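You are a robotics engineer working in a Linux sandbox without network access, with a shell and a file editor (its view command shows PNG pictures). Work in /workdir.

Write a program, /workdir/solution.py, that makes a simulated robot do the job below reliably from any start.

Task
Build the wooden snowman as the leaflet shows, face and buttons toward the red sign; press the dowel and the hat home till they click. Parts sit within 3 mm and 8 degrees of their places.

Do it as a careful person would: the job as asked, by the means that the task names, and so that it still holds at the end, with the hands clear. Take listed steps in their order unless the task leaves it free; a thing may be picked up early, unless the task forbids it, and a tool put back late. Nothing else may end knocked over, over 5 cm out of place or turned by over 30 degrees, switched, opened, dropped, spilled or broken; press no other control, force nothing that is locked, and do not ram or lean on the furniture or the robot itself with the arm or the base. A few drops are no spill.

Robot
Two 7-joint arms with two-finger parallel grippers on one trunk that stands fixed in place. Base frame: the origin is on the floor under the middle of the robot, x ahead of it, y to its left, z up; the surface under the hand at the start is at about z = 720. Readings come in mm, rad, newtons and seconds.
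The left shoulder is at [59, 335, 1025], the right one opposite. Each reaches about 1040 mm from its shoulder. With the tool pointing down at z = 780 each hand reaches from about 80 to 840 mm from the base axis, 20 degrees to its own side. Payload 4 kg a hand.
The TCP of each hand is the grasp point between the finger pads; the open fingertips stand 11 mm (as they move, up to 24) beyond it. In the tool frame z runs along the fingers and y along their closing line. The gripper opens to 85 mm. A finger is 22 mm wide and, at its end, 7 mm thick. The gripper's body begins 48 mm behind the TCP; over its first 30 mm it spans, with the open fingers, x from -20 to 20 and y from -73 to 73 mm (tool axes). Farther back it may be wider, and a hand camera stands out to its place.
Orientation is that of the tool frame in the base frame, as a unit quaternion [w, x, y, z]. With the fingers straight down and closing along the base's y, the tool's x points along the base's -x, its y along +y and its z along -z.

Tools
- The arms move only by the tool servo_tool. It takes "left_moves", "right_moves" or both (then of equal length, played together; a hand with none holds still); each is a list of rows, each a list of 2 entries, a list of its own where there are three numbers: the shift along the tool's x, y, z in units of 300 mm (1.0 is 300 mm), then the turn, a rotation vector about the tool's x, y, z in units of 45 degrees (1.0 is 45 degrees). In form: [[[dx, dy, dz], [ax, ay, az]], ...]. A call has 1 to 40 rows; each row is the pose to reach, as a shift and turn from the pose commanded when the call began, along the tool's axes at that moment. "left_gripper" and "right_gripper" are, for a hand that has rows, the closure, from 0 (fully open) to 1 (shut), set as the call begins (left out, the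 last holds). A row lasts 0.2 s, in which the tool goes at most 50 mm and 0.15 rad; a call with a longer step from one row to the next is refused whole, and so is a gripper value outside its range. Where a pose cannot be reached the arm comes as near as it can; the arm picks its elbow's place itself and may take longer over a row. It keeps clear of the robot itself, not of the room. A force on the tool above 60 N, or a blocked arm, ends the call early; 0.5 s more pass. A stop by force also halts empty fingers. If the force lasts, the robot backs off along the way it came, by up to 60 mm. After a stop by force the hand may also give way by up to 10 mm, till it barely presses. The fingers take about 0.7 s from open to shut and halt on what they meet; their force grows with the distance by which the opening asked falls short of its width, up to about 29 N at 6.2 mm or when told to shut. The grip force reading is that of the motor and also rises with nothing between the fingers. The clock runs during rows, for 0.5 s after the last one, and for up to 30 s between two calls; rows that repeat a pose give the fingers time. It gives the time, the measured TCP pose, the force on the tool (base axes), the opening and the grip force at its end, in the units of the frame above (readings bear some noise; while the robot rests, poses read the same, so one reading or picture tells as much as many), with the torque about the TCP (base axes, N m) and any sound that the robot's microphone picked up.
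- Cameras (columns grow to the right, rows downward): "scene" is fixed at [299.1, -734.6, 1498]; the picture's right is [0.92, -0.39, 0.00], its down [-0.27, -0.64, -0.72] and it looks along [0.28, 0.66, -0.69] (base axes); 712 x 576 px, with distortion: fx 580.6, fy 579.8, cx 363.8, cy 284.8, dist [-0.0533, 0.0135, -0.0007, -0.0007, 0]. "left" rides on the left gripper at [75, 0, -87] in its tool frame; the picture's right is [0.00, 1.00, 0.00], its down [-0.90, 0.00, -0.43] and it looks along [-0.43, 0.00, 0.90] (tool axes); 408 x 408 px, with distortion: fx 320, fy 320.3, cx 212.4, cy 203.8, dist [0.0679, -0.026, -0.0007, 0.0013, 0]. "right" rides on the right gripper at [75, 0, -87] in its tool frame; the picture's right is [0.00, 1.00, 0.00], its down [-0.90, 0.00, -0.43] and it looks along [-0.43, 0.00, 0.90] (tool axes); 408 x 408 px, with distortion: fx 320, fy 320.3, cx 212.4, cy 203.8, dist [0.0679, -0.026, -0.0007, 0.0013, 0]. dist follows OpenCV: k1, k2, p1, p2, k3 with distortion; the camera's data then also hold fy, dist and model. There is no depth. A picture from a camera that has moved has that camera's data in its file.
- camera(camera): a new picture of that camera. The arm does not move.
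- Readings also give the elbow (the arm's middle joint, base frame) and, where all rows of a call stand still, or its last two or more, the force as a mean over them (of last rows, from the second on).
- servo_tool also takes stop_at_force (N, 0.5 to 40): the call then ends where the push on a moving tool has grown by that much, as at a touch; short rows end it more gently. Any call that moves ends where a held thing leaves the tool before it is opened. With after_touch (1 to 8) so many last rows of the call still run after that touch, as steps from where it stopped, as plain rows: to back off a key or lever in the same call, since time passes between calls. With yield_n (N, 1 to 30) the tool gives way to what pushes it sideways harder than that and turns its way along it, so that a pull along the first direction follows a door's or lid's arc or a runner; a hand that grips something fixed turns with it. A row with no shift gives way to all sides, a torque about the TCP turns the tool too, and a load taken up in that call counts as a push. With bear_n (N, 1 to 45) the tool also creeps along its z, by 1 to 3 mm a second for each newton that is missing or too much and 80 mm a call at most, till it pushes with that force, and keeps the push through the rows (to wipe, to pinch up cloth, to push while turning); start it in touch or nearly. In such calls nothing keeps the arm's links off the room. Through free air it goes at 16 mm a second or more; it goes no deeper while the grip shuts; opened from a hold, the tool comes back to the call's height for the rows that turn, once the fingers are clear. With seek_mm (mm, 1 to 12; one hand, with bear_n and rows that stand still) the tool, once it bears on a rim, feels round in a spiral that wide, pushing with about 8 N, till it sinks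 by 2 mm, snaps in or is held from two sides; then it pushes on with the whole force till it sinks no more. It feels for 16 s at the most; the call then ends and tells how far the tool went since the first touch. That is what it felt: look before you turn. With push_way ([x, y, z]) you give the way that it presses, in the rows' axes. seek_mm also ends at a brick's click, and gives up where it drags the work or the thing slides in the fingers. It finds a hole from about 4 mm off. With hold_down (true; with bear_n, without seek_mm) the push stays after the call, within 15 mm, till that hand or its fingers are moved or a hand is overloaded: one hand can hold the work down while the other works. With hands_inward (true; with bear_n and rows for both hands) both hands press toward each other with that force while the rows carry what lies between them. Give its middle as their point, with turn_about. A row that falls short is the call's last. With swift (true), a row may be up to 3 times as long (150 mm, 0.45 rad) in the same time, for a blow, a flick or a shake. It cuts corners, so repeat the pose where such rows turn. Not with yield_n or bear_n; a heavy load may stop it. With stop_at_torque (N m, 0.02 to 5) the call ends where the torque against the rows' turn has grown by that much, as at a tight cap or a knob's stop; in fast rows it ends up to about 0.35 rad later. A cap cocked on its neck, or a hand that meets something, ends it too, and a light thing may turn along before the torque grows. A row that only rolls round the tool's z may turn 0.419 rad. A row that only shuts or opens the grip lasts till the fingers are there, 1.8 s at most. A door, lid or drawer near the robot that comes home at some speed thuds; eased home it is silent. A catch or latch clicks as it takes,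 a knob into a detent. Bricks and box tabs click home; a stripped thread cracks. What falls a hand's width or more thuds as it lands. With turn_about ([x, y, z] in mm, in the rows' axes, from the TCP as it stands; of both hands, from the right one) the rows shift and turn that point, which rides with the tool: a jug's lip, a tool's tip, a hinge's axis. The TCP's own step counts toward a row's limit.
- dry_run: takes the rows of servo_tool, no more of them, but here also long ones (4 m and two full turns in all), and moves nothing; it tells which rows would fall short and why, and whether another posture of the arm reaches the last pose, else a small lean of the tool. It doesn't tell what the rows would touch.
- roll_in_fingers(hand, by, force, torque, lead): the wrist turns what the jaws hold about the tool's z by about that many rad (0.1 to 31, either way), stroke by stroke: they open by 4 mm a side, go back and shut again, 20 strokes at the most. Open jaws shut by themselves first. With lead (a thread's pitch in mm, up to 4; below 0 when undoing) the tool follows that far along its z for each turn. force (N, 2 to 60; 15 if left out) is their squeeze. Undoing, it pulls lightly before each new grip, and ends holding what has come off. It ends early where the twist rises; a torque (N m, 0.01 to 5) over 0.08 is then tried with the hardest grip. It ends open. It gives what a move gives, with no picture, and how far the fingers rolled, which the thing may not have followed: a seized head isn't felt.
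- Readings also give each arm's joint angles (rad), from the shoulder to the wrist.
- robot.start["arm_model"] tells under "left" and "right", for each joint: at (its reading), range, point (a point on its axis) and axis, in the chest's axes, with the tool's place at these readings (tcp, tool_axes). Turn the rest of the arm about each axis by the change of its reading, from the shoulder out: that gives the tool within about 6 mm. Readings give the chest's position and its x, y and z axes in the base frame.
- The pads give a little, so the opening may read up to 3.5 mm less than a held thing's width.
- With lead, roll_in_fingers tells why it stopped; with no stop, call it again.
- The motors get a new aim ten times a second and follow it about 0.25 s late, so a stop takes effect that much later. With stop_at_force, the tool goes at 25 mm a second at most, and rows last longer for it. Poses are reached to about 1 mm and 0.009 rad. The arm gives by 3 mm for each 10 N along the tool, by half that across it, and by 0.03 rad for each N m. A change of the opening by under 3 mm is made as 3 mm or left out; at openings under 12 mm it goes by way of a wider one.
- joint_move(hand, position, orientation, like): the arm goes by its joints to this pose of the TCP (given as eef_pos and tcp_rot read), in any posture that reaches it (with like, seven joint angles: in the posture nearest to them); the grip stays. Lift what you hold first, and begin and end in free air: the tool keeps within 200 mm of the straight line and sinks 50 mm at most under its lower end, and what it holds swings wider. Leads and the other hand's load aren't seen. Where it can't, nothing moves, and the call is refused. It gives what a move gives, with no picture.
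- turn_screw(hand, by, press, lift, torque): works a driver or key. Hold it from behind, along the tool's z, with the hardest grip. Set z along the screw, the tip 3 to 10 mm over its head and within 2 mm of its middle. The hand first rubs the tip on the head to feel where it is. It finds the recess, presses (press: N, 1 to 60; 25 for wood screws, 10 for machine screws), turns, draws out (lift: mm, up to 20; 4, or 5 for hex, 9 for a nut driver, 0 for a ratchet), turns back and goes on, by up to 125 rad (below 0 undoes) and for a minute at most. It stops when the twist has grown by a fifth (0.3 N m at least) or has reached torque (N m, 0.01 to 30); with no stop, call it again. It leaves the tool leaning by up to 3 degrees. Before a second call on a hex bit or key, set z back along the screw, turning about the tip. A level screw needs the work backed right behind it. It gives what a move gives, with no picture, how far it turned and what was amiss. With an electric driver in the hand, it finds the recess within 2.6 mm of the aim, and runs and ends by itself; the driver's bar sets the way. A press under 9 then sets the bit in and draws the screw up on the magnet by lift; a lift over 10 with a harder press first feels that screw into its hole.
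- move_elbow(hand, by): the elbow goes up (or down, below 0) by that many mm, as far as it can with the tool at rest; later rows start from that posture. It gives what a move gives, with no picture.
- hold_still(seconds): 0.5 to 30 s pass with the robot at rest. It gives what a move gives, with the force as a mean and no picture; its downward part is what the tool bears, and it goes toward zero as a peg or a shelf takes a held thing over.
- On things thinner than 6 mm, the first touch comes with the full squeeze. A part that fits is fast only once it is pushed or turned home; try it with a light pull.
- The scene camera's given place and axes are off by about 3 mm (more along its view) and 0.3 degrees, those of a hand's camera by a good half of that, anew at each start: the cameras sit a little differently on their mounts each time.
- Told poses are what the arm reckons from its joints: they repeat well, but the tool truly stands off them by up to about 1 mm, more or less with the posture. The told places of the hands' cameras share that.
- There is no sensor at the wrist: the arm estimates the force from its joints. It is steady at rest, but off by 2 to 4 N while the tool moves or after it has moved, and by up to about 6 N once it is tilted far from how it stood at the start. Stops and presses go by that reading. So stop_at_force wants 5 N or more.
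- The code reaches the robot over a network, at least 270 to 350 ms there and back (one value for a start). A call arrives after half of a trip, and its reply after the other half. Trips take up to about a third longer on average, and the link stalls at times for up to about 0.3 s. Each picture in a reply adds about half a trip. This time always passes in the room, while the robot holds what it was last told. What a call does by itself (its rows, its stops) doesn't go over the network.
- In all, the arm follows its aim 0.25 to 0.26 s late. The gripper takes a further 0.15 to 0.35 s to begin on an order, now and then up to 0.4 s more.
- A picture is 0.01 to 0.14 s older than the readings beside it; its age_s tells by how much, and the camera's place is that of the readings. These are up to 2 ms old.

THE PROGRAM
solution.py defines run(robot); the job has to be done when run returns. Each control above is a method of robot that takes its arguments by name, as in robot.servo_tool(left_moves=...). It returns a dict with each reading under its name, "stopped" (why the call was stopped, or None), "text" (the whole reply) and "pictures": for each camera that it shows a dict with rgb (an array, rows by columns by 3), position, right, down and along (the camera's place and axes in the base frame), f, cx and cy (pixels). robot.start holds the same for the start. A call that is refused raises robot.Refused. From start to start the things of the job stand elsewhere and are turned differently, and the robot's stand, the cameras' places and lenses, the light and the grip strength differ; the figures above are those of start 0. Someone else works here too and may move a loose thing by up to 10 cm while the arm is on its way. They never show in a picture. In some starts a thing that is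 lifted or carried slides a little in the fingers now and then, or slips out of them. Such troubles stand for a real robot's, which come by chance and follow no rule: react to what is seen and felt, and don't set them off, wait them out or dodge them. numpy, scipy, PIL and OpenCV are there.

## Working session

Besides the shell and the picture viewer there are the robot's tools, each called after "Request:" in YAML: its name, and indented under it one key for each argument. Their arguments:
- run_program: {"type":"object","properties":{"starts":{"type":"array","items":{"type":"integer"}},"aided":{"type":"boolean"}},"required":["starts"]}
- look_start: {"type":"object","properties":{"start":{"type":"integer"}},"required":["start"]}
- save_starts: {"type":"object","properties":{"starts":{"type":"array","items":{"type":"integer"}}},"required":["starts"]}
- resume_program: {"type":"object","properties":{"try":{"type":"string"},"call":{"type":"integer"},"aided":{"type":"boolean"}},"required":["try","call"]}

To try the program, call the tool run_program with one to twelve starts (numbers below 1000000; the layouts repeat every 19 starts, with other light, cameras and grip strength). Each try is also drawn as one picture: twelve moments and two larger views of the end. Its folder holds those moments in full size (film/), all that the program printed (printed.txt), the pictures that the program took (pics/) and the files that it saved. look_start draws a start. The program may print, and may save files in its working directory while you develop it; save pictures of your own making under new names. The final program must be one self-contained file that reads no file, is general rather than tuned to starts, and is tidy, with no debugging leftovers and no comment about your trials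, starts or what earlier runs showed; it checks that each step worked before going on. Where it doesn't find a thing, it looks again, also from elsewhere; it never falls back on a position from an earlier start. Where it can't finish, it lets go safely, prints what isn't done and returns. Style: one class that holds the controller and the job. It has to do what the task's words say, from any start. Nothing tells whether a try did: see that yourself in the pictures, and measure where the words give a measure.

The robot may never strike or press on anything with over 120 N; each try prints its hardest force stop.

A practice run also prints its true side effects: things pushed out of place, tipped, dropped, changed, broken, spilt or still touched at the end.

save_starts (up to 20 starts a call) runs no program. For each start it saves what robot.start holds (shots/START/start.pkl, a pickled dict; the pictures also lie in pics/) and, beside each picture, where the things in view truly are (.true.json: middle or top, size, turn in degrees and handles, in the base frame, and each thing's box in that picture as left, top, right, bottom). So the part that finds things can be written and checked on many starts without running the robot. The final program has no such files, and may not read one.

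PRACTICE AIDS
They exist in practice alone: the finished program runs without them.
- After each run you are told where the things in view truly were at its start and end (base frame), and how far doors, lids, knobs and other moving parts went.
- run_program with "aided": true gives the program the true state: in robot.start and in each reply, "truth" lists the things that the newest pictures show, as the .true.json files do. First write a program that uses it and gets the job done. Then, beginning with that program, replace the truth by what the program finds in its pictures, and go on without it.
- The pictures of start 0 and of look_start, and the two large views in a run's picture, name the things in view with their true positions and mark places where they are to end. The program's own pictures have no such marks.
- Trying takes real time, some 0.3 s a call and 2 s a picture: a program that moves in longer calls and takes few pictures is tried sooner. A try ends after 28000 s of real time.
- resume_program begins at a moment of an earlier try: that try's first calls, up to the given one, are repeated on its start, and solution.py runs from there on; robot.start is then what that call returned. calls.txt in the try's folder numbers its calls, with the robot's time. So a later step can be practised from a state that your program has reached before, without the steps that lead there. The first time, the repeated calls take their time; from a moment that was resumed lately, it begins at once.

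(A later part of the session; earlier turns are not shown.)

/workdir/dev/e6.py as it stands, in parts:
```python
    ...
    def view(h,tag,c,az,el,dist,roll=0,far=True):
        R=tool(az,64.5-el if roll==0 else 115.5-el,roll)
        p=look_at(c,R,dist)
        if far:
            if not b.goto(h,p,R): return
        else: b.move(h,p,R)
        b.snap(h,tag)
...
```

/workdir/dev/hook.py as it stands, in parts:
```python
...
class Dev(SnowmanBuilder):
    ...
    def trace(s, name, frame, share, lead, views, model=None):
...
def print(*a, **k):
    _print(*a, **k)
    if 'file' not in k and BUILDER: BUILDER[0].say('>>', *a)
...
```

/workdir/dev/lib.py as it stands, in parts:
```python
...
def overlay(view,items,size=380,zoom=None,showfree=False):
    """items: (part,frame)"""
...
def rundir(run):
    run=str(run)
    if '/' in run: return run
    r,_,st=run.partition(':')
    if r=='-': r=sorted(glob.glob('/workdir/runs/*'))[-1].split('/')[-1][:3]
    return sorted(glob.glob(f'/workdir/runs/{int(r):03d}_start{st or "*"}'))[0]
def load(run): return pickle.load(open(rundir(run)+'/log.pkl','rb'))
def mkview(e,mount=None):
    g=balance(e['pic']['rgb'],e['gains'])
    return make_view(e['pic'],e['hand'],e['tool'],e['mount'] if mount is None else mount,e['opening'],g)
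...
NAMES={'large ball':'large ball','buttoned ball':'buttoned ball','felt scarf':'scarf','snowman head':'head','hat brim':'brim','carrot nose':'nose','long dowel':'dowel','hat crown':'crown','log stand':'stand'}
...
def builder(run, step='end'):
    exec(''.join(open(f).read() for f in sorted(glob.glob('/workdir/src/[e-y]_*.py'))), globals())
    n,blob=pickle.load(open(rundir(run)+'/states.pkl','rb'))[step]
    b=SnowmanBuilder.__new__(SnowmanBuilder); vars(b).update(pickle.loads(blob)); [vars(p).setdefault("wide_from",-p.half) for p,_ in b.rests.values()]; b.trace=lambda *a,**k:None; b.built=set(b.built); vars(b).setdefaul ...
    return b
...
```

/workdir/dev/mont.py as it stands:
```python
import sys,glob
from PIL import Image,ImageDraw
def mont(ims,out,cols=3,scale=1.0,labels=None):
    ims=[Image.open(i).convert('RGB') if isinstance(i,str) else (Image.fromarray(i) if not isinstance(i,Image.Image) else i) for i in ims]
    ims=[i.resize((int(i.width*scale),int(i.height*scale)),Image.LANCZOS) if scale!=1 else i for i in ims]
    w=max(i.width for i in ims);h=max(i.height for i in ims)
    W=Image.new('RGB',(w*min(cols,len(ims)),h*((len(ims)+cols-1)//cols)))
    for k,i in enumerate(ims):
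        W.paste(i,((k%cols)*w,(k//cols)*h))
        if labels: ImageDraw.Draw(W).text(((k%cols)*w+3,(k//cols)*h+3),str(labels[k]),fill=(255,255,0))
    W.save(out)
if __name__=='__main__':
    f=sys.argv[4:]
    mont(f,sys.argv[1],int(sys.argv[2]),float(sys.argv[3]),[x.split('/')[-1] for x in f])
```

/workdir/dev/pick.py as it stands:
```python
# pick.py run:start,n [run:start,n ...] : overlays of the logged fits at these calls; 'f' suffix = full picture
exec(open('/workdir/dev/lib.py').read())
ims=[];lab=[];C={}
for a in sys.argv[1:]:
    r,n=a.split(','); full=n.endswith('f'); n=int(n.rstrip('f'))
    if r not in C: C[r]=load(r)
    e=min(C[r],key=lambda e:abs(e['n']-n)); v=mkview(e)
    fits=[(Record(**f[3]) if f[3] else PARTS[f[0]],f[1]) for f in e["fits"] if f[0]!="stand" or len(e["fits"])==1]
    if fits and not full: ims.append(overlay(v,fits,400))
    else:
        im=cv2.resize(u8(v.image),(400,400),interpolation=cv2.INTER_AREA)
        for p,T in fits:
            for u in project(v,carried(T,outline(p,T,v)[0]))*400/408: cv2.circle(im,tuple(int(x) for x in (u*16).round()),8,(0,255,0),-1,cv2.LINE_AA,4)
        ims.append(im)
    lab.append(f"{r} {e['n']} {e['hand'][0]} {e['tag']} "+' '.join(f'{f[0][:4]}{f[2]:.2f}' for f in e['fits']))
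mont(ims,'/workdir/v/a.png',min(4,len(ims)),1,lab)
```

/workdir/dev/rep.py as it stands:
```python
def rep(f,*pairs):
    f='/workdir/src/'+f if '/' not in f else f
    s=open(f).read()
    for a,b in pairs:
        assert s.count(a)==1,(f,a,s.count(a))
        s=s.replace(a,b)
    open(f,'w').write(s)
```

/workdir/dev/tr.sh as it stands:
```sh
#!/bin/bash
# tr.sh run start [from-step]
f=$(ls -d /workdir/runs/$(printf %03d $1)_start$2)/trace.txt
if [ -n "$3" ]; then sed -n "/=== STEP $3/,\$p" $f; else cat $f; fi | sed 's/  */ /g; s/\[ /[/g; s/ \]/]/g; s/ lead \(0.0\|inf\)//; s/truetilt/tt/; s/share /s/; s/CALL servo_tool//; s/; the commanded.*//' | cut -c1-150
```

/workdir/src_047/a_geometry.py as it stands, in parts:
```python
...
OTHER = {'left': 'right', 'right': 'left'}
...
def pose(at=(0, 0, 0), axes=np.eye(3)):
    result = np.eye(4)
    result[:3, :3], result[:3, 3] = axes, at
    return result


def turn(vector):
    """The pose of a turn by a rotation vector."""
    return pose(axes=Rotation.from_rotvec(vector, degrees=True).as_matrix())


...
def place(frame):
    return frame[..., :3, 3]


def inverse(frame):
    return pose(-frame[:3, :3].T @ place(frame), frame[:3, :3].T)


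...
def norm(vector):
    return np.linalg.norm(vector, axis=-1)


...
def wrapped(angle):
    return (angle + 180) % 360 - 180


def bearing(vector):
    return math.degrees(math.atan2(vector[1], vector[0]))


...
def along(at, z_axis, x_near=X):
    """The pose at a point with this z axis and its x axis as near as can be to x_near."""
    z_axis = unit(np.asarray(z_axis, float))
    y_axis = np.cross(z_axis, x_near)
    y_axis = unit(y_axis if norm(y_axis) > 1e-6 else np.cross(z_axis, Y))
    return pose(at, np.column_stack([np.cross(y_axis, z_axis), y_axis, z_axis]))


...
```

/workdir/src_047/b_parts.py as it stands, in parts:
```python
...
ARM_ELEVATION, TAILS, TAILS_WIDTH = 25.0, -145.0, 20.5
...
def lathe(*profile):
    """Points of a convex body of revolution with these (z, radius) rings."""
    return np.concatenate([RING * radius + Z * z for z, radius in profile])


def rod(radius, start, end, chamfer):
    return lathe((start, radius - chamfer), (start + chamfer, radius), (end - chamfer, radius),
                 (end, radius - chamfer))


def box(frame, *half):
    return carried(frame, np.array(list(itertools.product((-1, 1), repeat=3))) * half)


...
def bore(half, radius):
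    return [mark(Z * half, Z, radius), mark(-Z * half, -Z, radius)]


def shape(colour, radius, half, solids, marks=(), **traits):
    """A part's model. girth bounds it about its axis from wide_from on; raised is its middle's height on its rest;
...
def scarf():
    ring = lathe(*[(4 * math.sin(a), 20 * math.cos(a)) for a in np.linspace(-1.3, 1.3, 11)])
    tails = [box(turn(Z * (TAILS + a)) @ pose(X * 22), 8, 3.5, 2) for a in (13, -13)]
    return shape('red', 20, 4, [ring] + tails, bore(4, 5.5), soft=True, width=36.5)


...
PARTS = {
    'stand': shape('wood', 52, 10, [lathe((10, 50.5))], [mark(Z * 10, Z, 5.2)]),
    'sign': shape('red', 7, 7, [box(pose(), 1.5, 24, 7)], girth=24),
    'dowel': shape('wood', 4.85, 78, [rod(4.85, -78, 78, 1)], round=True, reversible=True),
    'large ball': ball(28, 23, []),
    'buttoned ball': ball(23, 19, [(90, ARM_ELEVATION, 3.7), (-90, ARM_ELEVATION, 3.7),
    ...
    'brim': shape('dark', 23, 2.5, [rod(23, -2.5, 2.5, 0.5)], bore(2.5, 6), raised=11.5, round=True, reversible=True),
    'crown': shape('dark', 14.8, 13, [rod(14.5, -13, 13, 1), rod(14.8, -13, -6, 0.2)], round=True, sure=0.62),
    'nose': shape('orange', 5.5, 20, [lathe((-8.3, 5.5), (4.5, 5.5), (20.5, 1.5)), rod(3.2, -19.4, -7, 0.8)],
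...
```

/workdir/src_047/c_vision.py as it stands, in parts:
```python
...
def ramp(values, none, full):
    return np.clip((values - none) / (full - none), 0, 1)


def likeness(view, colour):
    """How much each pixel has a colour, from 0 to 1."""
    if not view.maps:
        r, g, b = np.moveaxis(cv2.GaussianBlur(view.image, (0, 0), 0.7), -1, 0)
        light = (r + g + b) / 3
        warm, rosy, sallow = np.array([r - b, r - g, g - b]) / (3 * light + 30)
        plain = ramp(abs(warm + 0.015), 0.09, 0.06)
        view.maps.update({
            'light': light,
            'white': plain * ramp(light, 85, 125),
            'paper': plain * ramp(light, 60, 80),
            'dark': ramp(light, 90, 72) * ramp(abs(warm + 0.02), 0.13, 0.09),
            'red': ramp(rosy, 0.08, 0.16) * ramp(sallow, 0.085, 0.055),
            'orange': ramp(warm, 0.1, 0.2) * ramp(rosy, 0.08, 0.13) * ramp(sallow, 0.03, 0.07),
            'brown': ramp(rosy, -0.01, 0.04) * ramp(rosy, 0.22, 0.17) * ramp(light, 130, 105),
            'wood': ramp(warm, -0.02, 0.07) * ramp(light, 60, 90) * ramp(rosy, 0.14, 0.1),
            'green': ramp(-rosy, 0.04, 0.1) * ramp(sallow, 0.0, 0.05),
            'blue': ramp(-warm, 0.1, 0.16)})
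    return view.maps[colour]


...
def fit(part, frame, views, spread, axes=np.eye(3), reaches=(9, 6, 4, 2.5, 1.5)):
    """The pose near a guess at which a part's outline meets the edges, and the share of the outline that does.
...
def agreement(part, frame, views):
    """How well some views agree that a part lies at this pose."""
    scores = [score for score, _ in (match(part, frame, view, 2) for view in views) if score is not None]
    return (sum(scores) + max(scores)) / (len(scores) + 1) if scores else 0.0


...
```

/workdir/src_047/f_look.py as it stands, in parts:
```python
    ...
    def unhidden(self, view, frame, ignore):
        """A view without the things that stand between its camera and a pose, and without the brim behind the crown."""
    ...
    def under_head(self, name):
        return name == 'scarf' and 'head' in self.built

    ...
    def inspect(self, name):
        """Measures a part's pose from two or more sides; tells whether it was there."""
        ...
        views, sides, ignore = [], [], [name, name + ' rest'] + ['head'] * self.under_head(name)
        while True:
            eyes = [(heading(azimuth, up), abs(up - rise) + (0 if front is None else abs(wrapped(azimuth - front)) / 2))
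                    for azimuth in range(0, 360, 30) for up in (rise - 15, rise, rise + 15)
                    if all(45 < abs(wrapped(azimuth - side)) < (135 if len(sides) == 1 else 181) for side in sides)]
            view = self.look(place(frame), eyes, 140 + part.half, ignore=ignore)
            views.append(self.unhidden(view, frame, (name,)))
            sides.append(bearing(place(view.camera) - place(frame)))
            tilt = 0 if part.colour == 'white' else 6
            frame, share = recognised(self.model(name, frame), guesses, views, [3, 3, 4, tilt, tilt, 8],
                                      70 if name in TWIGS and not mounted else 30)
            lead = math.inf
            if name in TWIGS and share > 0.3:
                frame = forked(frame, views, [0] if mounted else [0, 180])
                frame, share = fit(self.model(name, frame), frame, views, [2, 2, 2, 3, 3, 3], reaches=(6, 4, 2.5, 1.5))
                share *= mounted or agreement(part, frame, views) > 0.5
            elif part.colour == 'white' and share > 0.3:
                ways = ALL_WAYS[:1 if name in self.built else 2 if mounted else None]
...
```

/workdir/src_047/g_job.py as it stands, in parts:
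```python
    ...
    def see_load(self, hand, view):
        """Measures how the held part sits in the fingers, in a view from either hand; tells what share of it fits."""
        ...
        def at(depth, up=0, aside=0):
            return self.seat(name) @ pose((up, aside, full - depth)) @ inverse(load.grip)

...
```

```bash
cd /workdir && python dev/pick.py 47:57,596 47:57,600 47:53,655 47:53,658 47:57,664 47:57,666 47:65,642 47:65,644 && dev/tr.sh 47 57 | grep "inspect scarf" | tail -8;  dev/tr.sh 47 53 | grep "inspect scarf" | tail -6
```

```text
[596 1196s] inspect scarf r 1 [595. -64.9 833.2] az 179.2 tilt 0.6 s0.95 err [-4. -2.9 -0.8] yaw -3.8 tt 0
[600 1208s] inspect scarf r 2 [594.7 -64.3 833.6] az 179.2 tilt 0.6 s0.91 err [-4.3 -2.3 -0.4] yaw -3.8 tt 0
[664 1389s] inspect scarf r 1 [594.7 -64.1 833.] az -174.0 tilt 1.7 s0.93 err [-4.3 -2.1 -1.] yaw 3.0 tt 0
[666 1397s] inspect scarf r 2 [595.1 -64.6 833.5] az -173.9 tilt 1.5 s0.92 err [-3.9 -2.6 -0.5] yaw 3.1 tt 0
[684 1433s] inspect scarf r 1 [595.9 -65.2 832.5] az 176.9 tilt 1.1 s0.95 err [-4.1 -3.2 -1.5] yaw -4.1 tt 0
[686 1437s] inspect scarf r 2 [595.4 -65. 833.1] az -179.0 tilt 0.9 s0.81 err [-4.6 -3. -0.9] yaw 0.0 tt 0
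[719 1534s] inspect scarf r 1 [594.8 -63.5 832.8] az -176.9 tilt 1.6 s0.97 err [-5.2 -1.5 -1.2] yaw 2.1 tt 0
[721 1538s] inspect scarf r 2 [595.4 -64.7 833.7] az -176.8 tilt 1.2 s0.97 err [-4.6 -2.7 -0.3] yaw 2.2 tt 0
[655 1354s] inspect scarf r 1 [594.2 -15.5 832.6] az 173.0 tilt 0.9 s0.94 err [-4.8 -2.5 -1.4] yaw -4.0 tt 0
[658 1364s] inspect scarf r 2 [594. -15.1 832.7] az 173.3 tilt 0.9 s0.88 err [-5. -2.1 -1.3] yaw -3.7 tt 0
[674 1399s] inspect scarf r 1 [593.3 -15.2 832.6] az 176.8 tilt 1.1 s1.00 err [-4.7 -3.2 -1.4] yaw -2.2 tt 0
[678 1413s] inspect scarf r 2 [593.2 -14.8 832.6] az 176.5 tilt 0.3 s0.88 err [-4.8 -2.8 -1.4] yaw -2.5 tt 0
[711 1499s] inspect scarf r 1 [593.8 -14.1 833.] az -179.5 tilt 3.0 s0.93 err [-4.2 -2.1 -1.] yaw 1.5 tt 0
[714 1507s] inspect scarf r 2 [593.6 -15.4 833.9] az -179.9 tilt 2.2 s0.90 err [-4.4 -3.4 -0.1] yaw 1.1 tt 0
```

View /workdir/v/a.png

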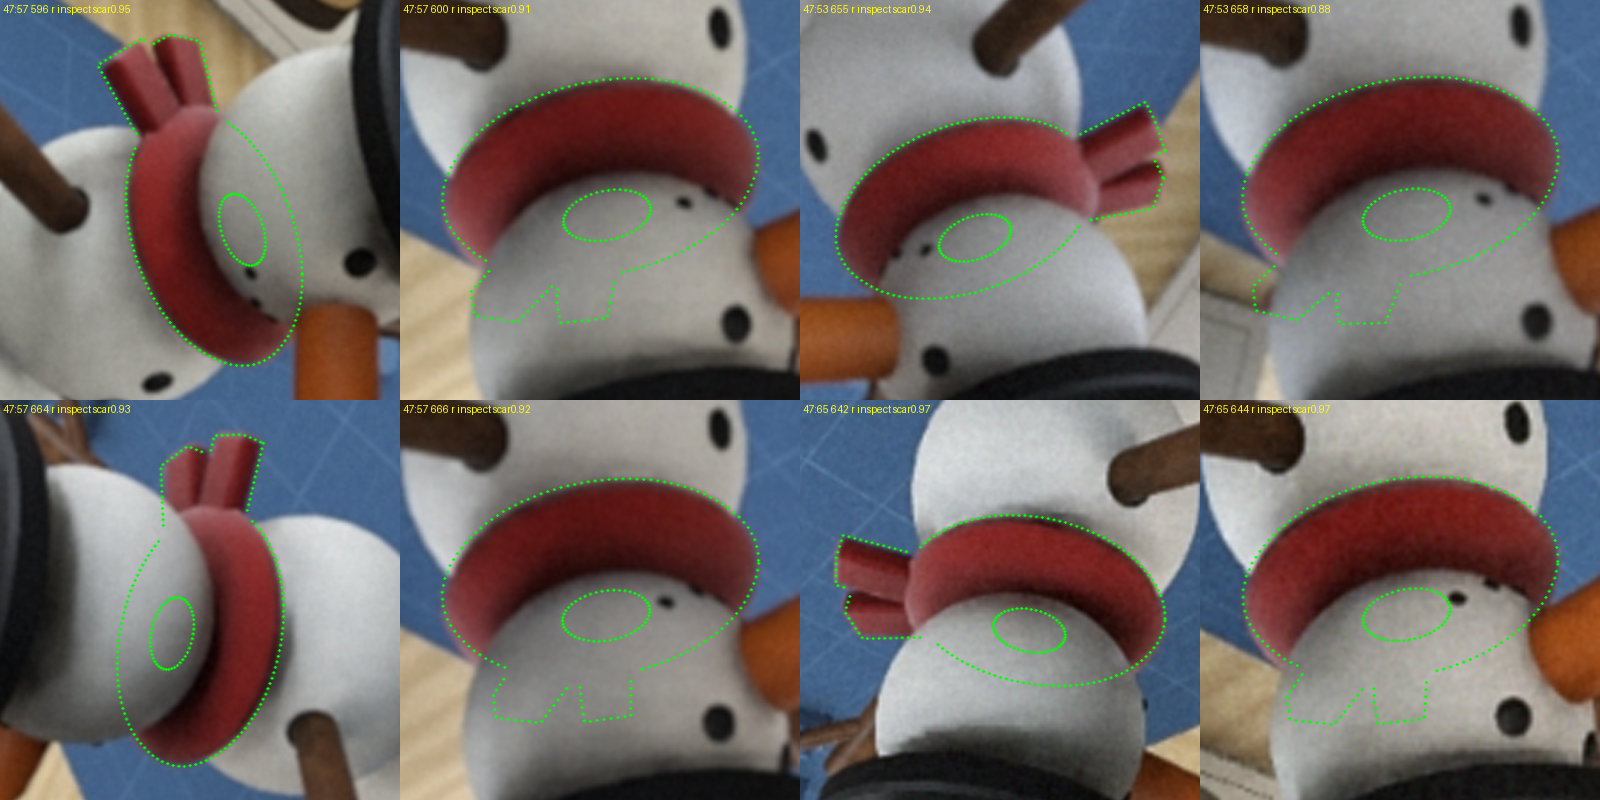

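```bash
cd /workdir && cat > dev/t_insp2.py <<'EOF'
# t_insp2.py name cond runs... : replays logged inspections, compact stats
exec(open('/workdir/dev/lib.py').read())
import re
name=sys.argv[1]; cond=sys.argv[2]; out=[]
for d in [x for r in sys.argv[3:] for x in ([rundir(r)] if ':' in r else sorted(glob.glob(f'/workdir/runs/0{r}_*')))]:
    L=load(d); txt=open(d+'/trace.txt').read(); b=builder(d,'end')
    nv={int(m.group(1)):int(m.group(2)) for m in re.finditer(r'\[(\d+) \d+s\] inspect [a-z ]+ [lr] (\d) ',txt)}
    for i,e in enumerate(L):
        if nv.get(e['n'])!=1 or e['fits'][0][0]!=name or not eval(cond): continue
        seq=[e]
        while i+len(seq)<len(L) and nv.get(L[i+len(seq)]['n'])==len(seq)+1: seq.append(L[i+len(seq)])
        b.where=dict(e['where']); b.built=set(e['built']); V=iter([mkview(x) for x in seq]); b.look=lambda *a,**k: next(V)
        got=[]; b.trace=lambda n,f,s,l,v: got.append((f,s,agreement(PARTS[n],f,v)))
        try: ok=b.inspect(name)
        except StopIteration: ok='more'
        T,s,ag=got[-1]
        if ok is True: T=b.where[name]
        tn={v:k for k,v in NAMES.items()}.get(name,'twig arm')
        tt=sorted([x for y in seq for x in y['truth'] if x['name']==tn],key=lambda x:norm(np.array(x['centre'])-place(T)))
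        old=seq[-1]['fits'][0]
        if not tt: print(d[-11:],seq[-1]['n'],ok,f's {s:.2f} ag {ag:.2f} no truth'); continue
        t=tt[0]; ye=wrapped(bearing(T[:3,0])+90-t['yaw']); yo=wrapped(bearing(old[1][:3,0])+90-t['yaw'])
        out.append((d[-2:],seq[-1]['n'],ok,T[2,3]>790,s,old[2],ag,norm(place(T)-t['centre']),norm(place(old[1])-t['centre']),ye,yo,math.degrees(math.acos(min(1,T[2,2])))))
if name=='scarf':
    a=np.array([o[9:11] for o in out]); print('yaw sd new/old',a.std(0),'max',abs(a).max(0)); print(a[:,0].round(1)); print('share min',min(o[4] for o in out))
else:
    for o in out: print(*[f'{x:.2f}' if isinstance(x,float) else x for x in o[:9]+o[11:]])
EOF
cat > /tmp/p.py <<'EOF'
exec(open('/workdir/dev/rep.py').read())
rep('f_look.py',
("""            tilt = 0 if part.colour == 'white' else 6
""","""            tilt = 0 if part.colour == 'white' or self.under_head(name) else 6
"""))
rep('b_parts.py',
("""    'crown': shape('dark', 14.8, 13, [rod(14.5, -13, 13, 1), rod(14.8, -13, -6, 0.2)], round=True, sure=0.62),""",
"""    'crown': shape('dark', 14.8, 13, [lathe((-13, 14.7), (-7, 14.7), (12, 14.5), (13, 13.5))], round=True, sure=0.62),"""))
EOF
python /tmp/p.py; OMP_NUM_THREADS=1 python dev/t_insp2.py scarf "'head' in e['built']" 46 47 &  OMP_NUM_THREADS=1 python dev/t_insp2.py crown True 47 > v/crown.txt; wait; cat v/crown.txt
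```

```text
yaw sd new/old [2.8  2.29] max [5.86 4.22]
[ 2.3  2.3 -3.4 -2.6  0.5 -1.6 -2.1  3.3  1.6  4.  -0.3 -0.5 -0.3 -1.  -3.9 -1.2 -2.7 -2.3 -2.5 -3.  -3.5 -2.4  2.5 -0.9 -4.8 -5.9  3.5  3.7 -3.1  2.8 -0.2  2.8  3.2  3.3  2.2  3.2  2.1  3.9]
share min 0.6611111111111111
51 301 True False 0.70 0.75 0.90 0.96 1.37 0.00
51 340 True True 0.72 0.74 0.73 1.07 1.00 3.83
51 589 True True 0.90 0.92 0.79 1.16 1.12 1.74
52 319 True False 0.84 0.89 0.91 0.04 0.76 0.00
52 337 False True 0.43 0.41 0.01 283.99 284.25 1.72
52 349 True False 0.90 0.94 0.83 0.54 0.81 0.00
52 384 True True 0.84 0.88 0.72 0.93 0.93 2.24
52 650 True True 0.91 0.98 0.38 0.79 0.76 0.90
52 689 True True 0.91 0.96 0.79 1.29 1.27 0.93
53 339 True False 0.83 0.95 0.91 0.66 0.72 0.00
53 377 True True 0.77 0.82 0.64 0.71 0.68 2.91
53 688 True True 0.85 0.91 0.60 1.15 1.23 1.05
53 725 True True 0.86 0.91 0.75 0.83 0.75 1.41
54 303 True False 0.86 0.96 0.88 0.09 0.78 0.00
54 338 True True 0.86 0.88 0.77 0.55 0.55 4.20
54 617 True True 0.91 0.95 0.76 1.09 1.09 1.67
54 635 True True 0.89 0.95 0.76 1.00 0.97 1.55
54 669 True True 0.85 0.87 0.74 0.80 0.81 3.82
55 346 True False 0.88 0.93 0.89 1.03 1.89 0.00
55 380 True True 0.77 0.77 0.83 1.21 1.21 7.06
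55 399 True True 0.77 0.76 0.83 1.52 1.52 5.61
55 419 True True 0.75 0.75 0.82 1.33 1.28 6.93
55 685 True True 0.80 0.78 0.81 1.55 1.52 5.15
55 720 True True 0.75 0.75 0.69 1.23 1.20 3.93
56 308 True False 0.85 0.90 0.91 1.47 1.63 0.00
56 420 False False 0 0 0.00 59.72 59.72 0.00
56 426 True True 0.66 0.65 -0.09 194.11 195.07 15.06
56 443 False True 0.56 0.56 -0.00 193.66 197.04 14.68
56 449 False True 0.56 0.58 0.02 192.09 195.07 12.75
56 462 True False 0.89 0.90 0.90 1.43 1.77 0.00
56 503 True True 0.81 0.81 0.81 1.53 1.50 3.10
56 761 True True 0.88 0.94 0.70 1.51 1.50 0.77
57 304 True False 0.83 0.91 0.90 0.09 1.06 0.00
57 363 True True 0.77 0.89 0.72 0.96 1.02 0.26
57 636 True True 0.85 0.91 0.85 0.93 0.94 0.74
57 696 True True 0.87 0.92 0.52 1.33 1.38 1.40
57 756 True True 0.85 0.90 0.81 1.16 1.16 2.05
65 300 True False 0.88 0.93 0.91 0.53 1.43 0.00
65 337 True True 0.92 0.92 0.72 0.52 0.51 1.64
65 675 True True 0.90 0.97 0.75 1.48 1.45 0.46
65 710 True True 0.83 0.88 0.80 1.08 1.05 0.42
66 446 True False 0.88 0.91 0.89 0.10 1.04 0.00
66 481 True True 0.85 0.94 0.69 1.31 1.31 0.81
66 732 True True 0.86 0.87 0.73 1.02 0.99 3.07
68 381 False False 0 0 0.00 81.52 81.52 0.00
68 387 False True 0.50 0.48 0.01 410.81 410.70 5.10
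68 402 True False 0.79 0.85 0.87 0.31 0.83 0.00
68 441 True True 0.84 0.89 0.72 0.61 0.60 1.71
68 684 True True 0.87 0.93 0.80 0.89 0.91 0.32
72 423 True False 0.82 0.95 0.91 0.40 0.72 0.00
72 458 True True 0.83 0.91 0.72 0.92 0.91 2.59
72 713 True True 0.89 0.93 0.72 1.32 1.31 1.00
73 308 True False 0.87 0.95 0.88 0.56 1.14 0.00
73 342 True True 0.90 0.92 0.74 1.20 1.16 2.01
73 588 True True 0.87 0.88 0.47 0.78 0.73 2.04
```

```bash
cd /workdir && cat > dev/t_sc.py <<'EOF'
exec(open('/workdir/dev/lib.py').read())
import re
cases=[]
for d in [x for r in (46,47) for x in sorted(glob.glob(f'/workdir/runs/0{r}_*'))]:
    L=load(d); txt=open(d+'/trace.txt').read(); b=builder(d,'end')
    nv={int(m.group(1)):int(m.group(2)) for m in re.finditer(r'\[(\d+) \d+s\] inspect [a-z ]+ [lr] (\d) ',txt)}
    for i,e in enumerate(L):
        if nv.get(e['n'])!=1 or e['fits'][0][0]!='scarf' or 'head' not in e['built']: continue
        seq=[e]
        while i+len(seq)<len(L) and nv.get(L[i+len(seq)]['n'])==len(seq)+1: seq.append(L[i+len(seq)])
        b.where=dict(e['where']); b.built=set(e['built']); T=seq[-1]['fits'][0][1]
        V=[b.unhidden(mkview(x),T,('scarf',)) for x in seq]
        t=[x for x in e['truth'] if x['name']=='felt scarf'][0]
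        cases.append((V,T,t,b.seat('scarf')))
def model(R,h,tz,th):
    ring = lathe(*[(h * math.sin(a), R+(20-R) * math.cos(a)) for a in np.linspace(-1.3, 1.3, 11)])
    tails = [box(turn(Z * (TAILS + a)) @ pose((22,0,tz)), 8, 3.5, th) for a in (13, -13)]
    return shape('red', 20, 4, [ring] + tails, bore(4, 5.5), soft=True, width=36.5)
for R,h,tz,th in [(0,4,0,2),(0,4,1,2),(0,4,-1,2),(8,4,0,2),(12,4,0,2),(16,4,0,2),(0,5,0,2),(0,6,0,2),(12,4,1,2)]:
  for tilt in (0,6):
    out=[]
    for V,T,t,seat in cases:
        S,s=fit(model(R,h,tz,th),along(place(T),Z,T[:3,0]),V,[3,3,4,tilt,tilt,15],reaches=(4,4,2.5,1.5,1.5))
        out.append((wrapped(bearing(S[:3,0])+90-t['yaw']),S[2,3]-834,s))
    a=np.array(out); print(R,h,tz,th,'tilt',tilt,'yaw',a[:,0].mean().round(2),a[:,0].std().round(2),abs(a[:,0]).max().round(1),'z',a[:,1].mean().round(2),'share',a[:,2].mean().round(3),flush=True)
EOF
OMP_NUM_THREADS=1 python dev/t_sc.py
```

```text
0 4 0 2 tilt 0 yaw -0.07 2.87 6.1 z -0.86 share 0.83
0 4 0 2 tilt 6 yaw -0.12 2.31 4.2 z -0.79 share 0.866
0 4 1 2 tilt 0 yaw 0.01 0.88 3.5 z -1.02 share 0.844
0 4 1 2 tilt 6 yaw -0.06 1.06 2.3 z -1.0 share 0.886
0 4 -1 2 tilt 0 yaw 0.24 5.06 7.1 z -0.75 share 0.789
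0 4 -1 2 tilt 6 yaw -0.47 3.77 6.2 z -0.56 share 0.837
8 4 0 2 tilt 0 yaw -0.06 2.31 6.1 z -0.66 share 0.857
8 4 0 2 tilt 6 yaw -0.19 1.95 3.7 z -0.59 share 0.887
12 4 0 2 tilt 0 yaw -0.02 1.62 4.4 z -0.41 share 0.876
12 4 0 2 tilt 6 yaw -0.1 1.62 3.2 z -0.42 share 0.902
16 4 0 2 tilt 0 yaw 0.02 1.25 6.1 z 0.06 share 0.888
16 4 0 2 tilt 6 yaw 0.13 0.8 1.7 z 0.03 share 0.926
0 5 0 2 tilt 0 yaw -0.05 2.34 5.9 z -0.66 share 0.857
0 5 0 2 tilt 6 yaw -0.1 2.11 3.8 z -0.61 share 0.889
0 6 0 2 tilt 0 yaw -0.02 1.76 4.3 z -0.45 share 0.875
0 6 0 2 tilt 6 yaw -0.13 1.81 3.3 z -0.45 share 0.904
12 4 1 2 tilt 0 yaw 0.0 1.44 3.2 z -0.53 share 0.864
12 4 1 2 tilt 6 yaw 0.02 0.66 1.4 z -0.62 share 0.911
```

```bash
cd /workdir && cat > /tmp/p.py <<'EOF'
exec(open('/workdir/dev/rep.py').read())
rep('f_look.py',
("""            tilt = 0 if part.colour == 'white' or self.under_head(name) else 6
""","""            tilt = 0 if part.colour == 'white' else 6
"""))
rep('b_parts.py',
("""(4 * math.sin(a), 20 * math.cos(a)) for a in np.linspace(-1.3, 1.3, 11)""","""(4 * math.sin(a), 16 + 4 * math.cos(a)) for a in np.linspace(-1.5, 1.5, 11)"""))
EOF
python /tmp/p.py; cat > dev/t_load.py <<'EOF'
# t_load.py name runs : replays see_load in the own hand's camera
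exec(open('/workdir/dev/lib.py').read())
name=sys.argv[1]; out=[]
for d in [x for r in sys.argv[2:] for x in ([rundir(r)] if ':' in r else sorted(glob.glob(f'/workdir/runs/0{r}_*')))]:
    L=load(d); b=builder(d,'end')
    for e in L:
        h=e['hand']; l=e['held'][h]
        if not l or l['name']!=name or not e['fits'] or e['fits'][0][0]!=name: continue
        b.where=dict(e['where']); b.built=set(e['built']); b.held={h:Record(**l),OTHER[h]:None}; b.tool=lambda _:e['tool']; b.opening=lambda _:e['opening']
        s=b.see_load(h,mkview(e)); T=e['tool']@b.held[h].grip; old=e['fits'][0]
        t=[x for x in e['truth'] if NAMES.get(x['name'])==name]
        if not t: continue
        t=t[0]; tilt=lambda F:math.degrees(math.acos(min(1,abs(F[2,2]))))
        off=lambda F:place(F@pose((-4.5,-2.5,0)) if name=='scarf' else F)-t['centre']
        out.append((norm(off(T)[:2]),norm(off(old[1])[:2]),off(T)[2],off(old[1])[2],s,old[2]))
        if max(out[-1][:2])>2.2 or t['tilt']>4: print(d[-2:],e['n'],e['tag'],'new',off(T).round(1),f's{s:.2f} tilt {tilt(T):.0f}','old',off(old[1]).round(1),f's{old[2]:.2f} tilt {tilt(old[1]):.0f}','true tilt',t['tilt'])
a=np.array(out); print(len(a),'median xy new/old, z new/old, share new/old',np.median(a,0).round(2),'min share',a[:,4:].min(0))
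EOF
OMP_NUM_THREADS=1 python dev/t_load.py crown 46 47 > v/l1.txt & OMP_NUM_THREADS=1 python dev/t_load.py scarf 46 47; OMP_NUM_THREADS=1 python dev/t_insp2.py scarf "'head' not in e['built']" 46 47; wait; cat v/l1.txt
```

```text
41 204 insert new [-1.2 -0.1 -1.1] s0.75 tilt 1 old [-1.1 -0.1 -0.7] s0.71 tilt 2 true tilt 7
44 204 insert new [-0.3  1.1  0.6] s0.76 tilt 3 old [-0.2  1.   0.8] s0.70 tilt 4 true tilt 9
47 247 insert new [ 0.4  0.8 -1.2] s0.83 tilt 2 old [ 0.2  0.8 -0.9] s0.89 tilt 3 true tilt 6
48 204 insert new [-0.  -0.1  1.6] s0.82 tilt 2 old [-0.  -0.1  1.9] s0.77 tilt 3 true tilt 7
53 198 insert new [-0.6 -0.7 -0.6] s0.77 tilt 2 old [-0.5 -0.8 -0.2] s0.80 tilt 4 true tilt 8
55 205 insert new [-0.2  0.5 -0.4] s0.82 tilt 1 old [-0.3  0.3  0.1] s0.89 tilt 3 true tilt 5
56 203 insert new [-1.1 -0.3  0.4] s0.77 tilt 2 old [-1.1 -0.4  0.7] s0.75 tilt 3 true tilt 6
65 203 insert new [-0.8 -0.1 -0.1] s0.81 tilt 2 old [-0.7 -0.1  0.4] s0.79 tilt 3 true tilt 8
72 273 insert new [-1.1  0.   0.1] s0.89 tilt 3 old [-1.1 -0.   0.4] s0.84 tilt 5 true tilt 8
73 209 insert new [ 0.6 -0.2  0.3] s0.90 tilt 3 old [ 0.4 -0.3  0.5] s0.87 tilt 4 true tilt 6
46 median xy new/old, z new/old, share new/old [ 0.79  0.8  -0.18  0.1   0.81  0.83] min share [0.67 0.7 ]
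yaw sd new/old [0.54 0.53] max [2.75 1.94]
[ 0.5 -0.1 -0.  -0.2  0.3 -0.1  0.3 -0.5 -0.4  0.7  0.3 -0.1  0.  -0.1 -0.3  1.   0.2  0.3  0.4 -1.1 -0.5 -0.5  0.5  0.3  1.1 -0.6 -0.6  0.5  0.2 -0.2 -0.1  0.2  0.4  0.4  0.3  0.2  0.4 -0.  -0.2
 -0.2 -0.1  0.1  0.2  0.2  0.6  0.4  2.7  0.   0.4  0.6  0.4  0.3 -1.2  0.6 -0.  -0.3  0.   0.2  0.1  0.   0.4  0.4 -0.6  0.1  0.3  1.1  0.4  0.4 -0.5 -0.6  0.7  0.   1.6  0.3 -0.2  0.5  0.2  0.1]
share min 0.7339246119733924
56 318 sight new [ 0.1 -1.4  1.3] s1.00 tilt 1 old [-1.3 -6.6  7. ] s1.00 tilt 4 true tilt 11
56 329 sight new [-0.  -0.5  0.7] s0.96 tilt 4 old [-1.3 -5.9  6.9] s0.82 tilt 2 true tilt 17
56 340 sight new [-0.5 -0.8  1.7] s0.97 tilt 4 old [-1.8 -6.3  7.9] s0.78 tilt 2 true tilt 16
56 351 sight new [-0.9 -1.7  1.6] s0.92 tilt 1 old [-2.1 -6.8  7.1] s0.76 tilt 1 true tilt 15
56 362 sight new [ 0.4 -0.8  1.5] s0.94 tilt 1 old [-1.2 -5.7  6.9] s0.82 tilt 0 true tilt 14
56 373 sight new [ 0.  -0.1  0.6] s0.87 tilt 3 old [-1.7 -5.1  6.2] s0.83 tilt 0 true tilt 15
56 386 sight new [-0.2 -0.6  1.4] s0.93 tilt 3 old [-1.7 -5.5  6.8] s0.71 tilt 1 true tilt 14
56 397 sight new [-0.8 -0.7  0.7] s0.94 tilt 0 old [-2.4 -5.6  5.8] s0.87 tilt 1 true tilt 14
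56 408 set_down new [-0.8 -0.5  0.4] s1.00 tilt 12 old [-0.6 -2.2  1.8] s0.92 tilt 3 true tilt 15
57 327 sight new [2.5 2.7 6.5] s1.00 tilt 28 old [-0.7 -0.5  0.1] s0.98 tilt 0 true tilt 1
57 340 sight new [-7.1 -5.3 -8.2] s0.99 tilt 8 old [-1.4  0.3 -0.8] s0.95 tilt 1 true tilt 1
38 median xy new/old, z new/old, share new/old [1.04 1.27 0.57 0.57 0.99 0.98] min share [0.87 0.71]
```

```bash
cd /workdir && cat > dev/t_v.py <<'EOF'
exec(open('/workdir/dev/lib.py').read())
ims=[];lab=[]
for run,ns in (('47:57',(314,327,340)),('47:56',(318,329))):
  L=load(run); b=builder(run,'end')
  for e in L:
    if e['n'] not in ns: continue
    h=e['hand']; l=e['held'][h]
    b.where=dict(e['where']); b.built=set(e['built']); b.held={h:Record(**l),OTHER[h]:None}; b.tool=lambda _:e['tool']; b.opening=lambda _:e['opening']
    v=mkview(e); F=e['tool']@l['grip']; at=e['tool']
    axes = along(place(F), Z - at[:3, 1] * at[2, 1], np.cross(at[:3, 1], Z))[:3, :3]
    S,s0=fit(PARTS['crown'],F,[v],[0.6, 0.6, 2, 1, 2, 3],axes)
    s=b.see_load(h,v); T=e['tool']@b.held[h].grip
    print(e['n'],s0,s,place(l['grip']).round(1),place(inverse(at)@S).round(1),place(b.held[h].grip).round(1))
    ims+=[overlay(v,[(PARTS['crown'],S)],300,showfree=True),overlay(v,[(PARTS['crown'],T)],300,showfree=True)]; lab+=[str(e['n'])]*2
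mont(ims,'/workdir/v/a.png',6,1,lab)
EOF
python dev/t_v.py
```

```text
314 1.0 1.0 [-0.   0.  12.3] [-0.5  0.1 12. ] [-0.5  0.1 12. ]
327 0.10666666666666667 1.0 [-0.5  0.1 12. ] [-0.6  0.1 12.2] [3.9 0.1 6. ]
340 0.12162162162162163 0.9863013698630136 [-0.8  0.1 12.3] [-1.   0.  12.3] [-9.   0.1 19.8]
318 0.5774647887323944 1.0 [ 0.3  0.  11.2] [ 0.8 -0.2 12.9] [ 1.6 -0.3 20.3]
329 0.6621621621621622 0.9577464788732394 [ 7.  -0.2 14.6] [ 6.3 -0.5 12.2] [ 1.4  0.  17.6]
```

View /workdir/v/a.png

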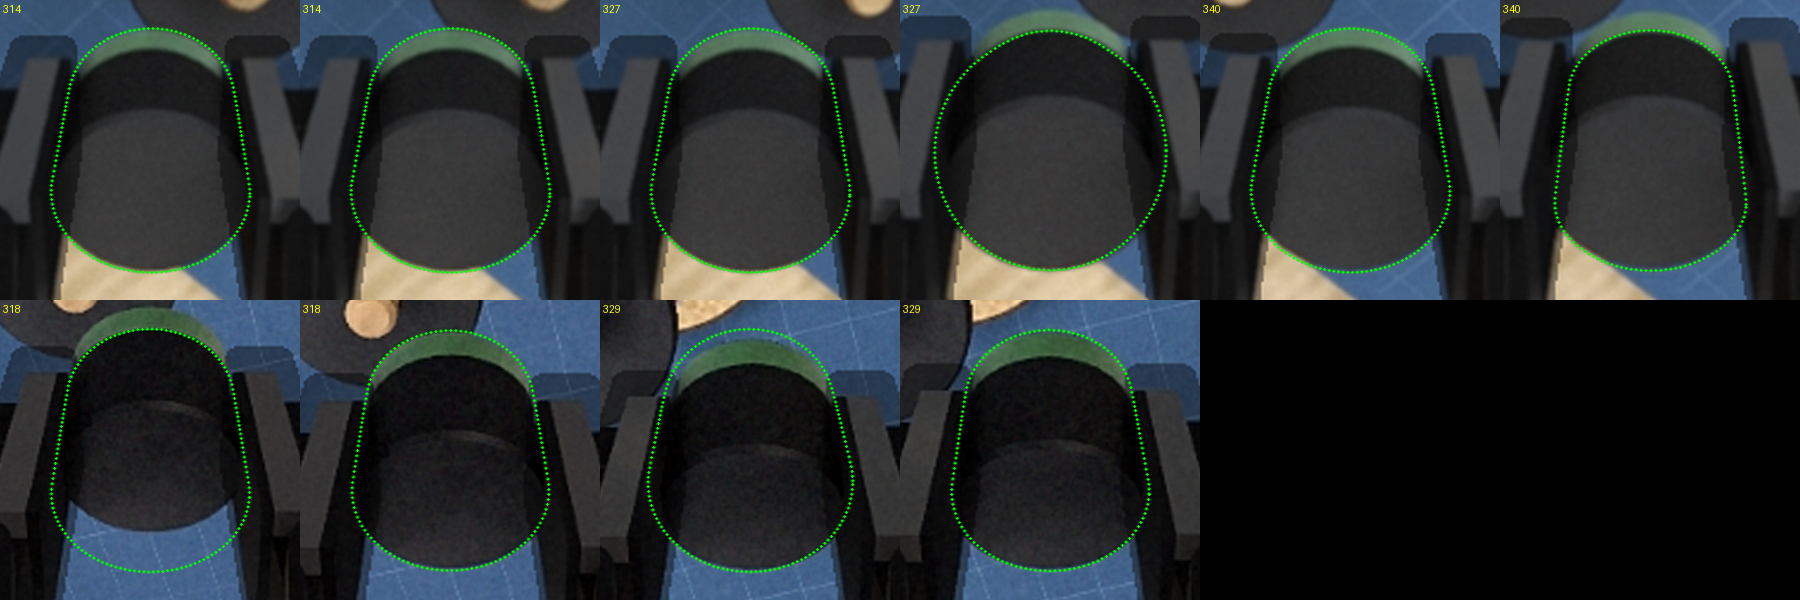

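```bash
cd /workdir && cat > /tmp/p.py <<'EOF'
exec(open('/workdir/dev/rep.py').read())
rep('c_vision.py',
("""            'blue': ramp(-warm, 0.1, 0.16)})
""","""            'blue': ramp(-warm, 0.1, 0.16)})
        view.maps['dark and green'] = np.maximum(view.maps['dark'], view.maps['green'])
"""),
("""'green': ramp(-rosy, 0.04, 0.1) * ramp(sallow, 0.0, 0.05),""","""'green': ramp(-rosy, 0.025, 0.06) * ramp(sallow, -0.01, 0.03),"""))
rep('b_parts.py',
("""    'crown': shape('dark', 14.8, 13, [lathe((-13, 14.7), (-7, 14.7), (12, 14.5), (13, 13.5))], round=True, sure=0.62),""",
"""    'crown': shape('dark and green', 14.8, 13, [lathe((-13, 14.7), (12, 14.5), (13, 13.5))], round=True, sure=0.6),"""))
EOF
python /tmp/p.py; OMP_NUM_THREADS=1 python dev/t_load.py crown 41 42 46 47 > v/l1.txt & OMP_NUM_THREADS=1 python dev/t_insp2.py crown True 47 46 > v/crown.txt; wait; cat v/l1.txt; awk '{k=$3" "$4; n[k]++; s[k]+=$5; so[k]+=$6; e[k]+=$8; eo[k]+=$9; if(!(k in m)||$5<m[k])m[k]=$5; if(!(k in a)||$7<a[k])a[k]=$7} END{for(k in n)print k,n[k],"share",s[k]/n[k],so[k]/n[k],"min",m[k],"min ag",a[k],"err",e[k]/n[k],eo[k]/n[k]}' v/crown.txt; awk '$8>2 || $5<0.72' v/crown.txt
```

```text
56 318 sight new [ 0.1 -1.4  1.3] s1.00 tilt 1 old [-1.3 -6.6  7. ] s1.00 tilt 4 true tilt 11
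56 329 sight new [-0.9 -4.4  6.3] s0.81 tilt 4 old [-1.3 -5.9  6.9] s0.82 tilt 2 true tilt 17
56 340 sight new [-0.4 -0.7  1.6] s1.00 tilt 4 old [-1.8 -6.3  7.9] s0.78 tilt 2 true tilt 16
56 351 sight new [-0.8 -1.7  1.6] s0.94 tilt 1 old [-2.1 -6.8  7.1] s0.76 tilt 1 true tilt 15
56 362 sight new [ 0.3 -0.9  1.6] s0.94 tilt 0 old [-1.2 -5.7  6.9] s0.82 tilt 0 true tilt 14
56 373 sight new [-0.2 -0.3  0.9] s0.92 tilt 2 old [-1.7 -5.1  6.2] s0.83 tilt 0 true tilt 15
56 386 sight new [-0.2 -0.5  1.3] s0.94 tilt 4 old [-1.7 -5.5  6.8] s0.71 tilt 1 true tilt 14
56 397 sight new [-0.8 -0.2  0.3] s0.97 tilt 3 old [-2.4 -5.6  5.8] s0.87 tilt 1 true tilt 14
56 408 set_down new [-0.8 -0.4  0.5] s1.00 tilt 12 old [-0.6 -2.2  1.8] s0.92 tilt 3 true tilt 15
67 median xy new/old, z new/old, share new/old [0.89 1.08 0.36 0.36 0.99 0.98] min share [0.81 0.71]
True True 62 share 0.863871 0.892097 min 0.61 min ag -0.11 err 4.13806 4.17645
True False 25 share 0.842 0.9084 min 0.70 min ag 0.80 err 0.5996 1.1336
False False 2 share 0 0 min 0 min ag 0.00 err 70.62 70.62
False True 4 share 0.5075 0.5075 min 0.42 min ag -0.04 err 271.09 271.765
51 301 True False 0.70 0.75 0.90 0.96 1.37 0.00
52 337 False True 0.42 0.41 -0.03 283.53 284.25 8.14
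56 420 False False 0 0 0.00 59.72 59.72 0.00
56 426 True True 0.61 0.65 -0.11 191.99 195.07 15.80
56 443 False True 0.59 0.56 -0.03 197.68 197.04 8.34
56 449 False True 0.57 0.58 -0.03 195.33 195.07 6.34
68 381 False False 0 0 -0.00 81.52 81.52 0.00
68 387 False True 0.45 0.48 -0.04 407.82 410.70 7.69
39 277 True False 0.70 0.78 0.93 0.45 1.65 0.00
40 295 True False 0.71 0.85 0.89 0.33 1.02 0.00
```

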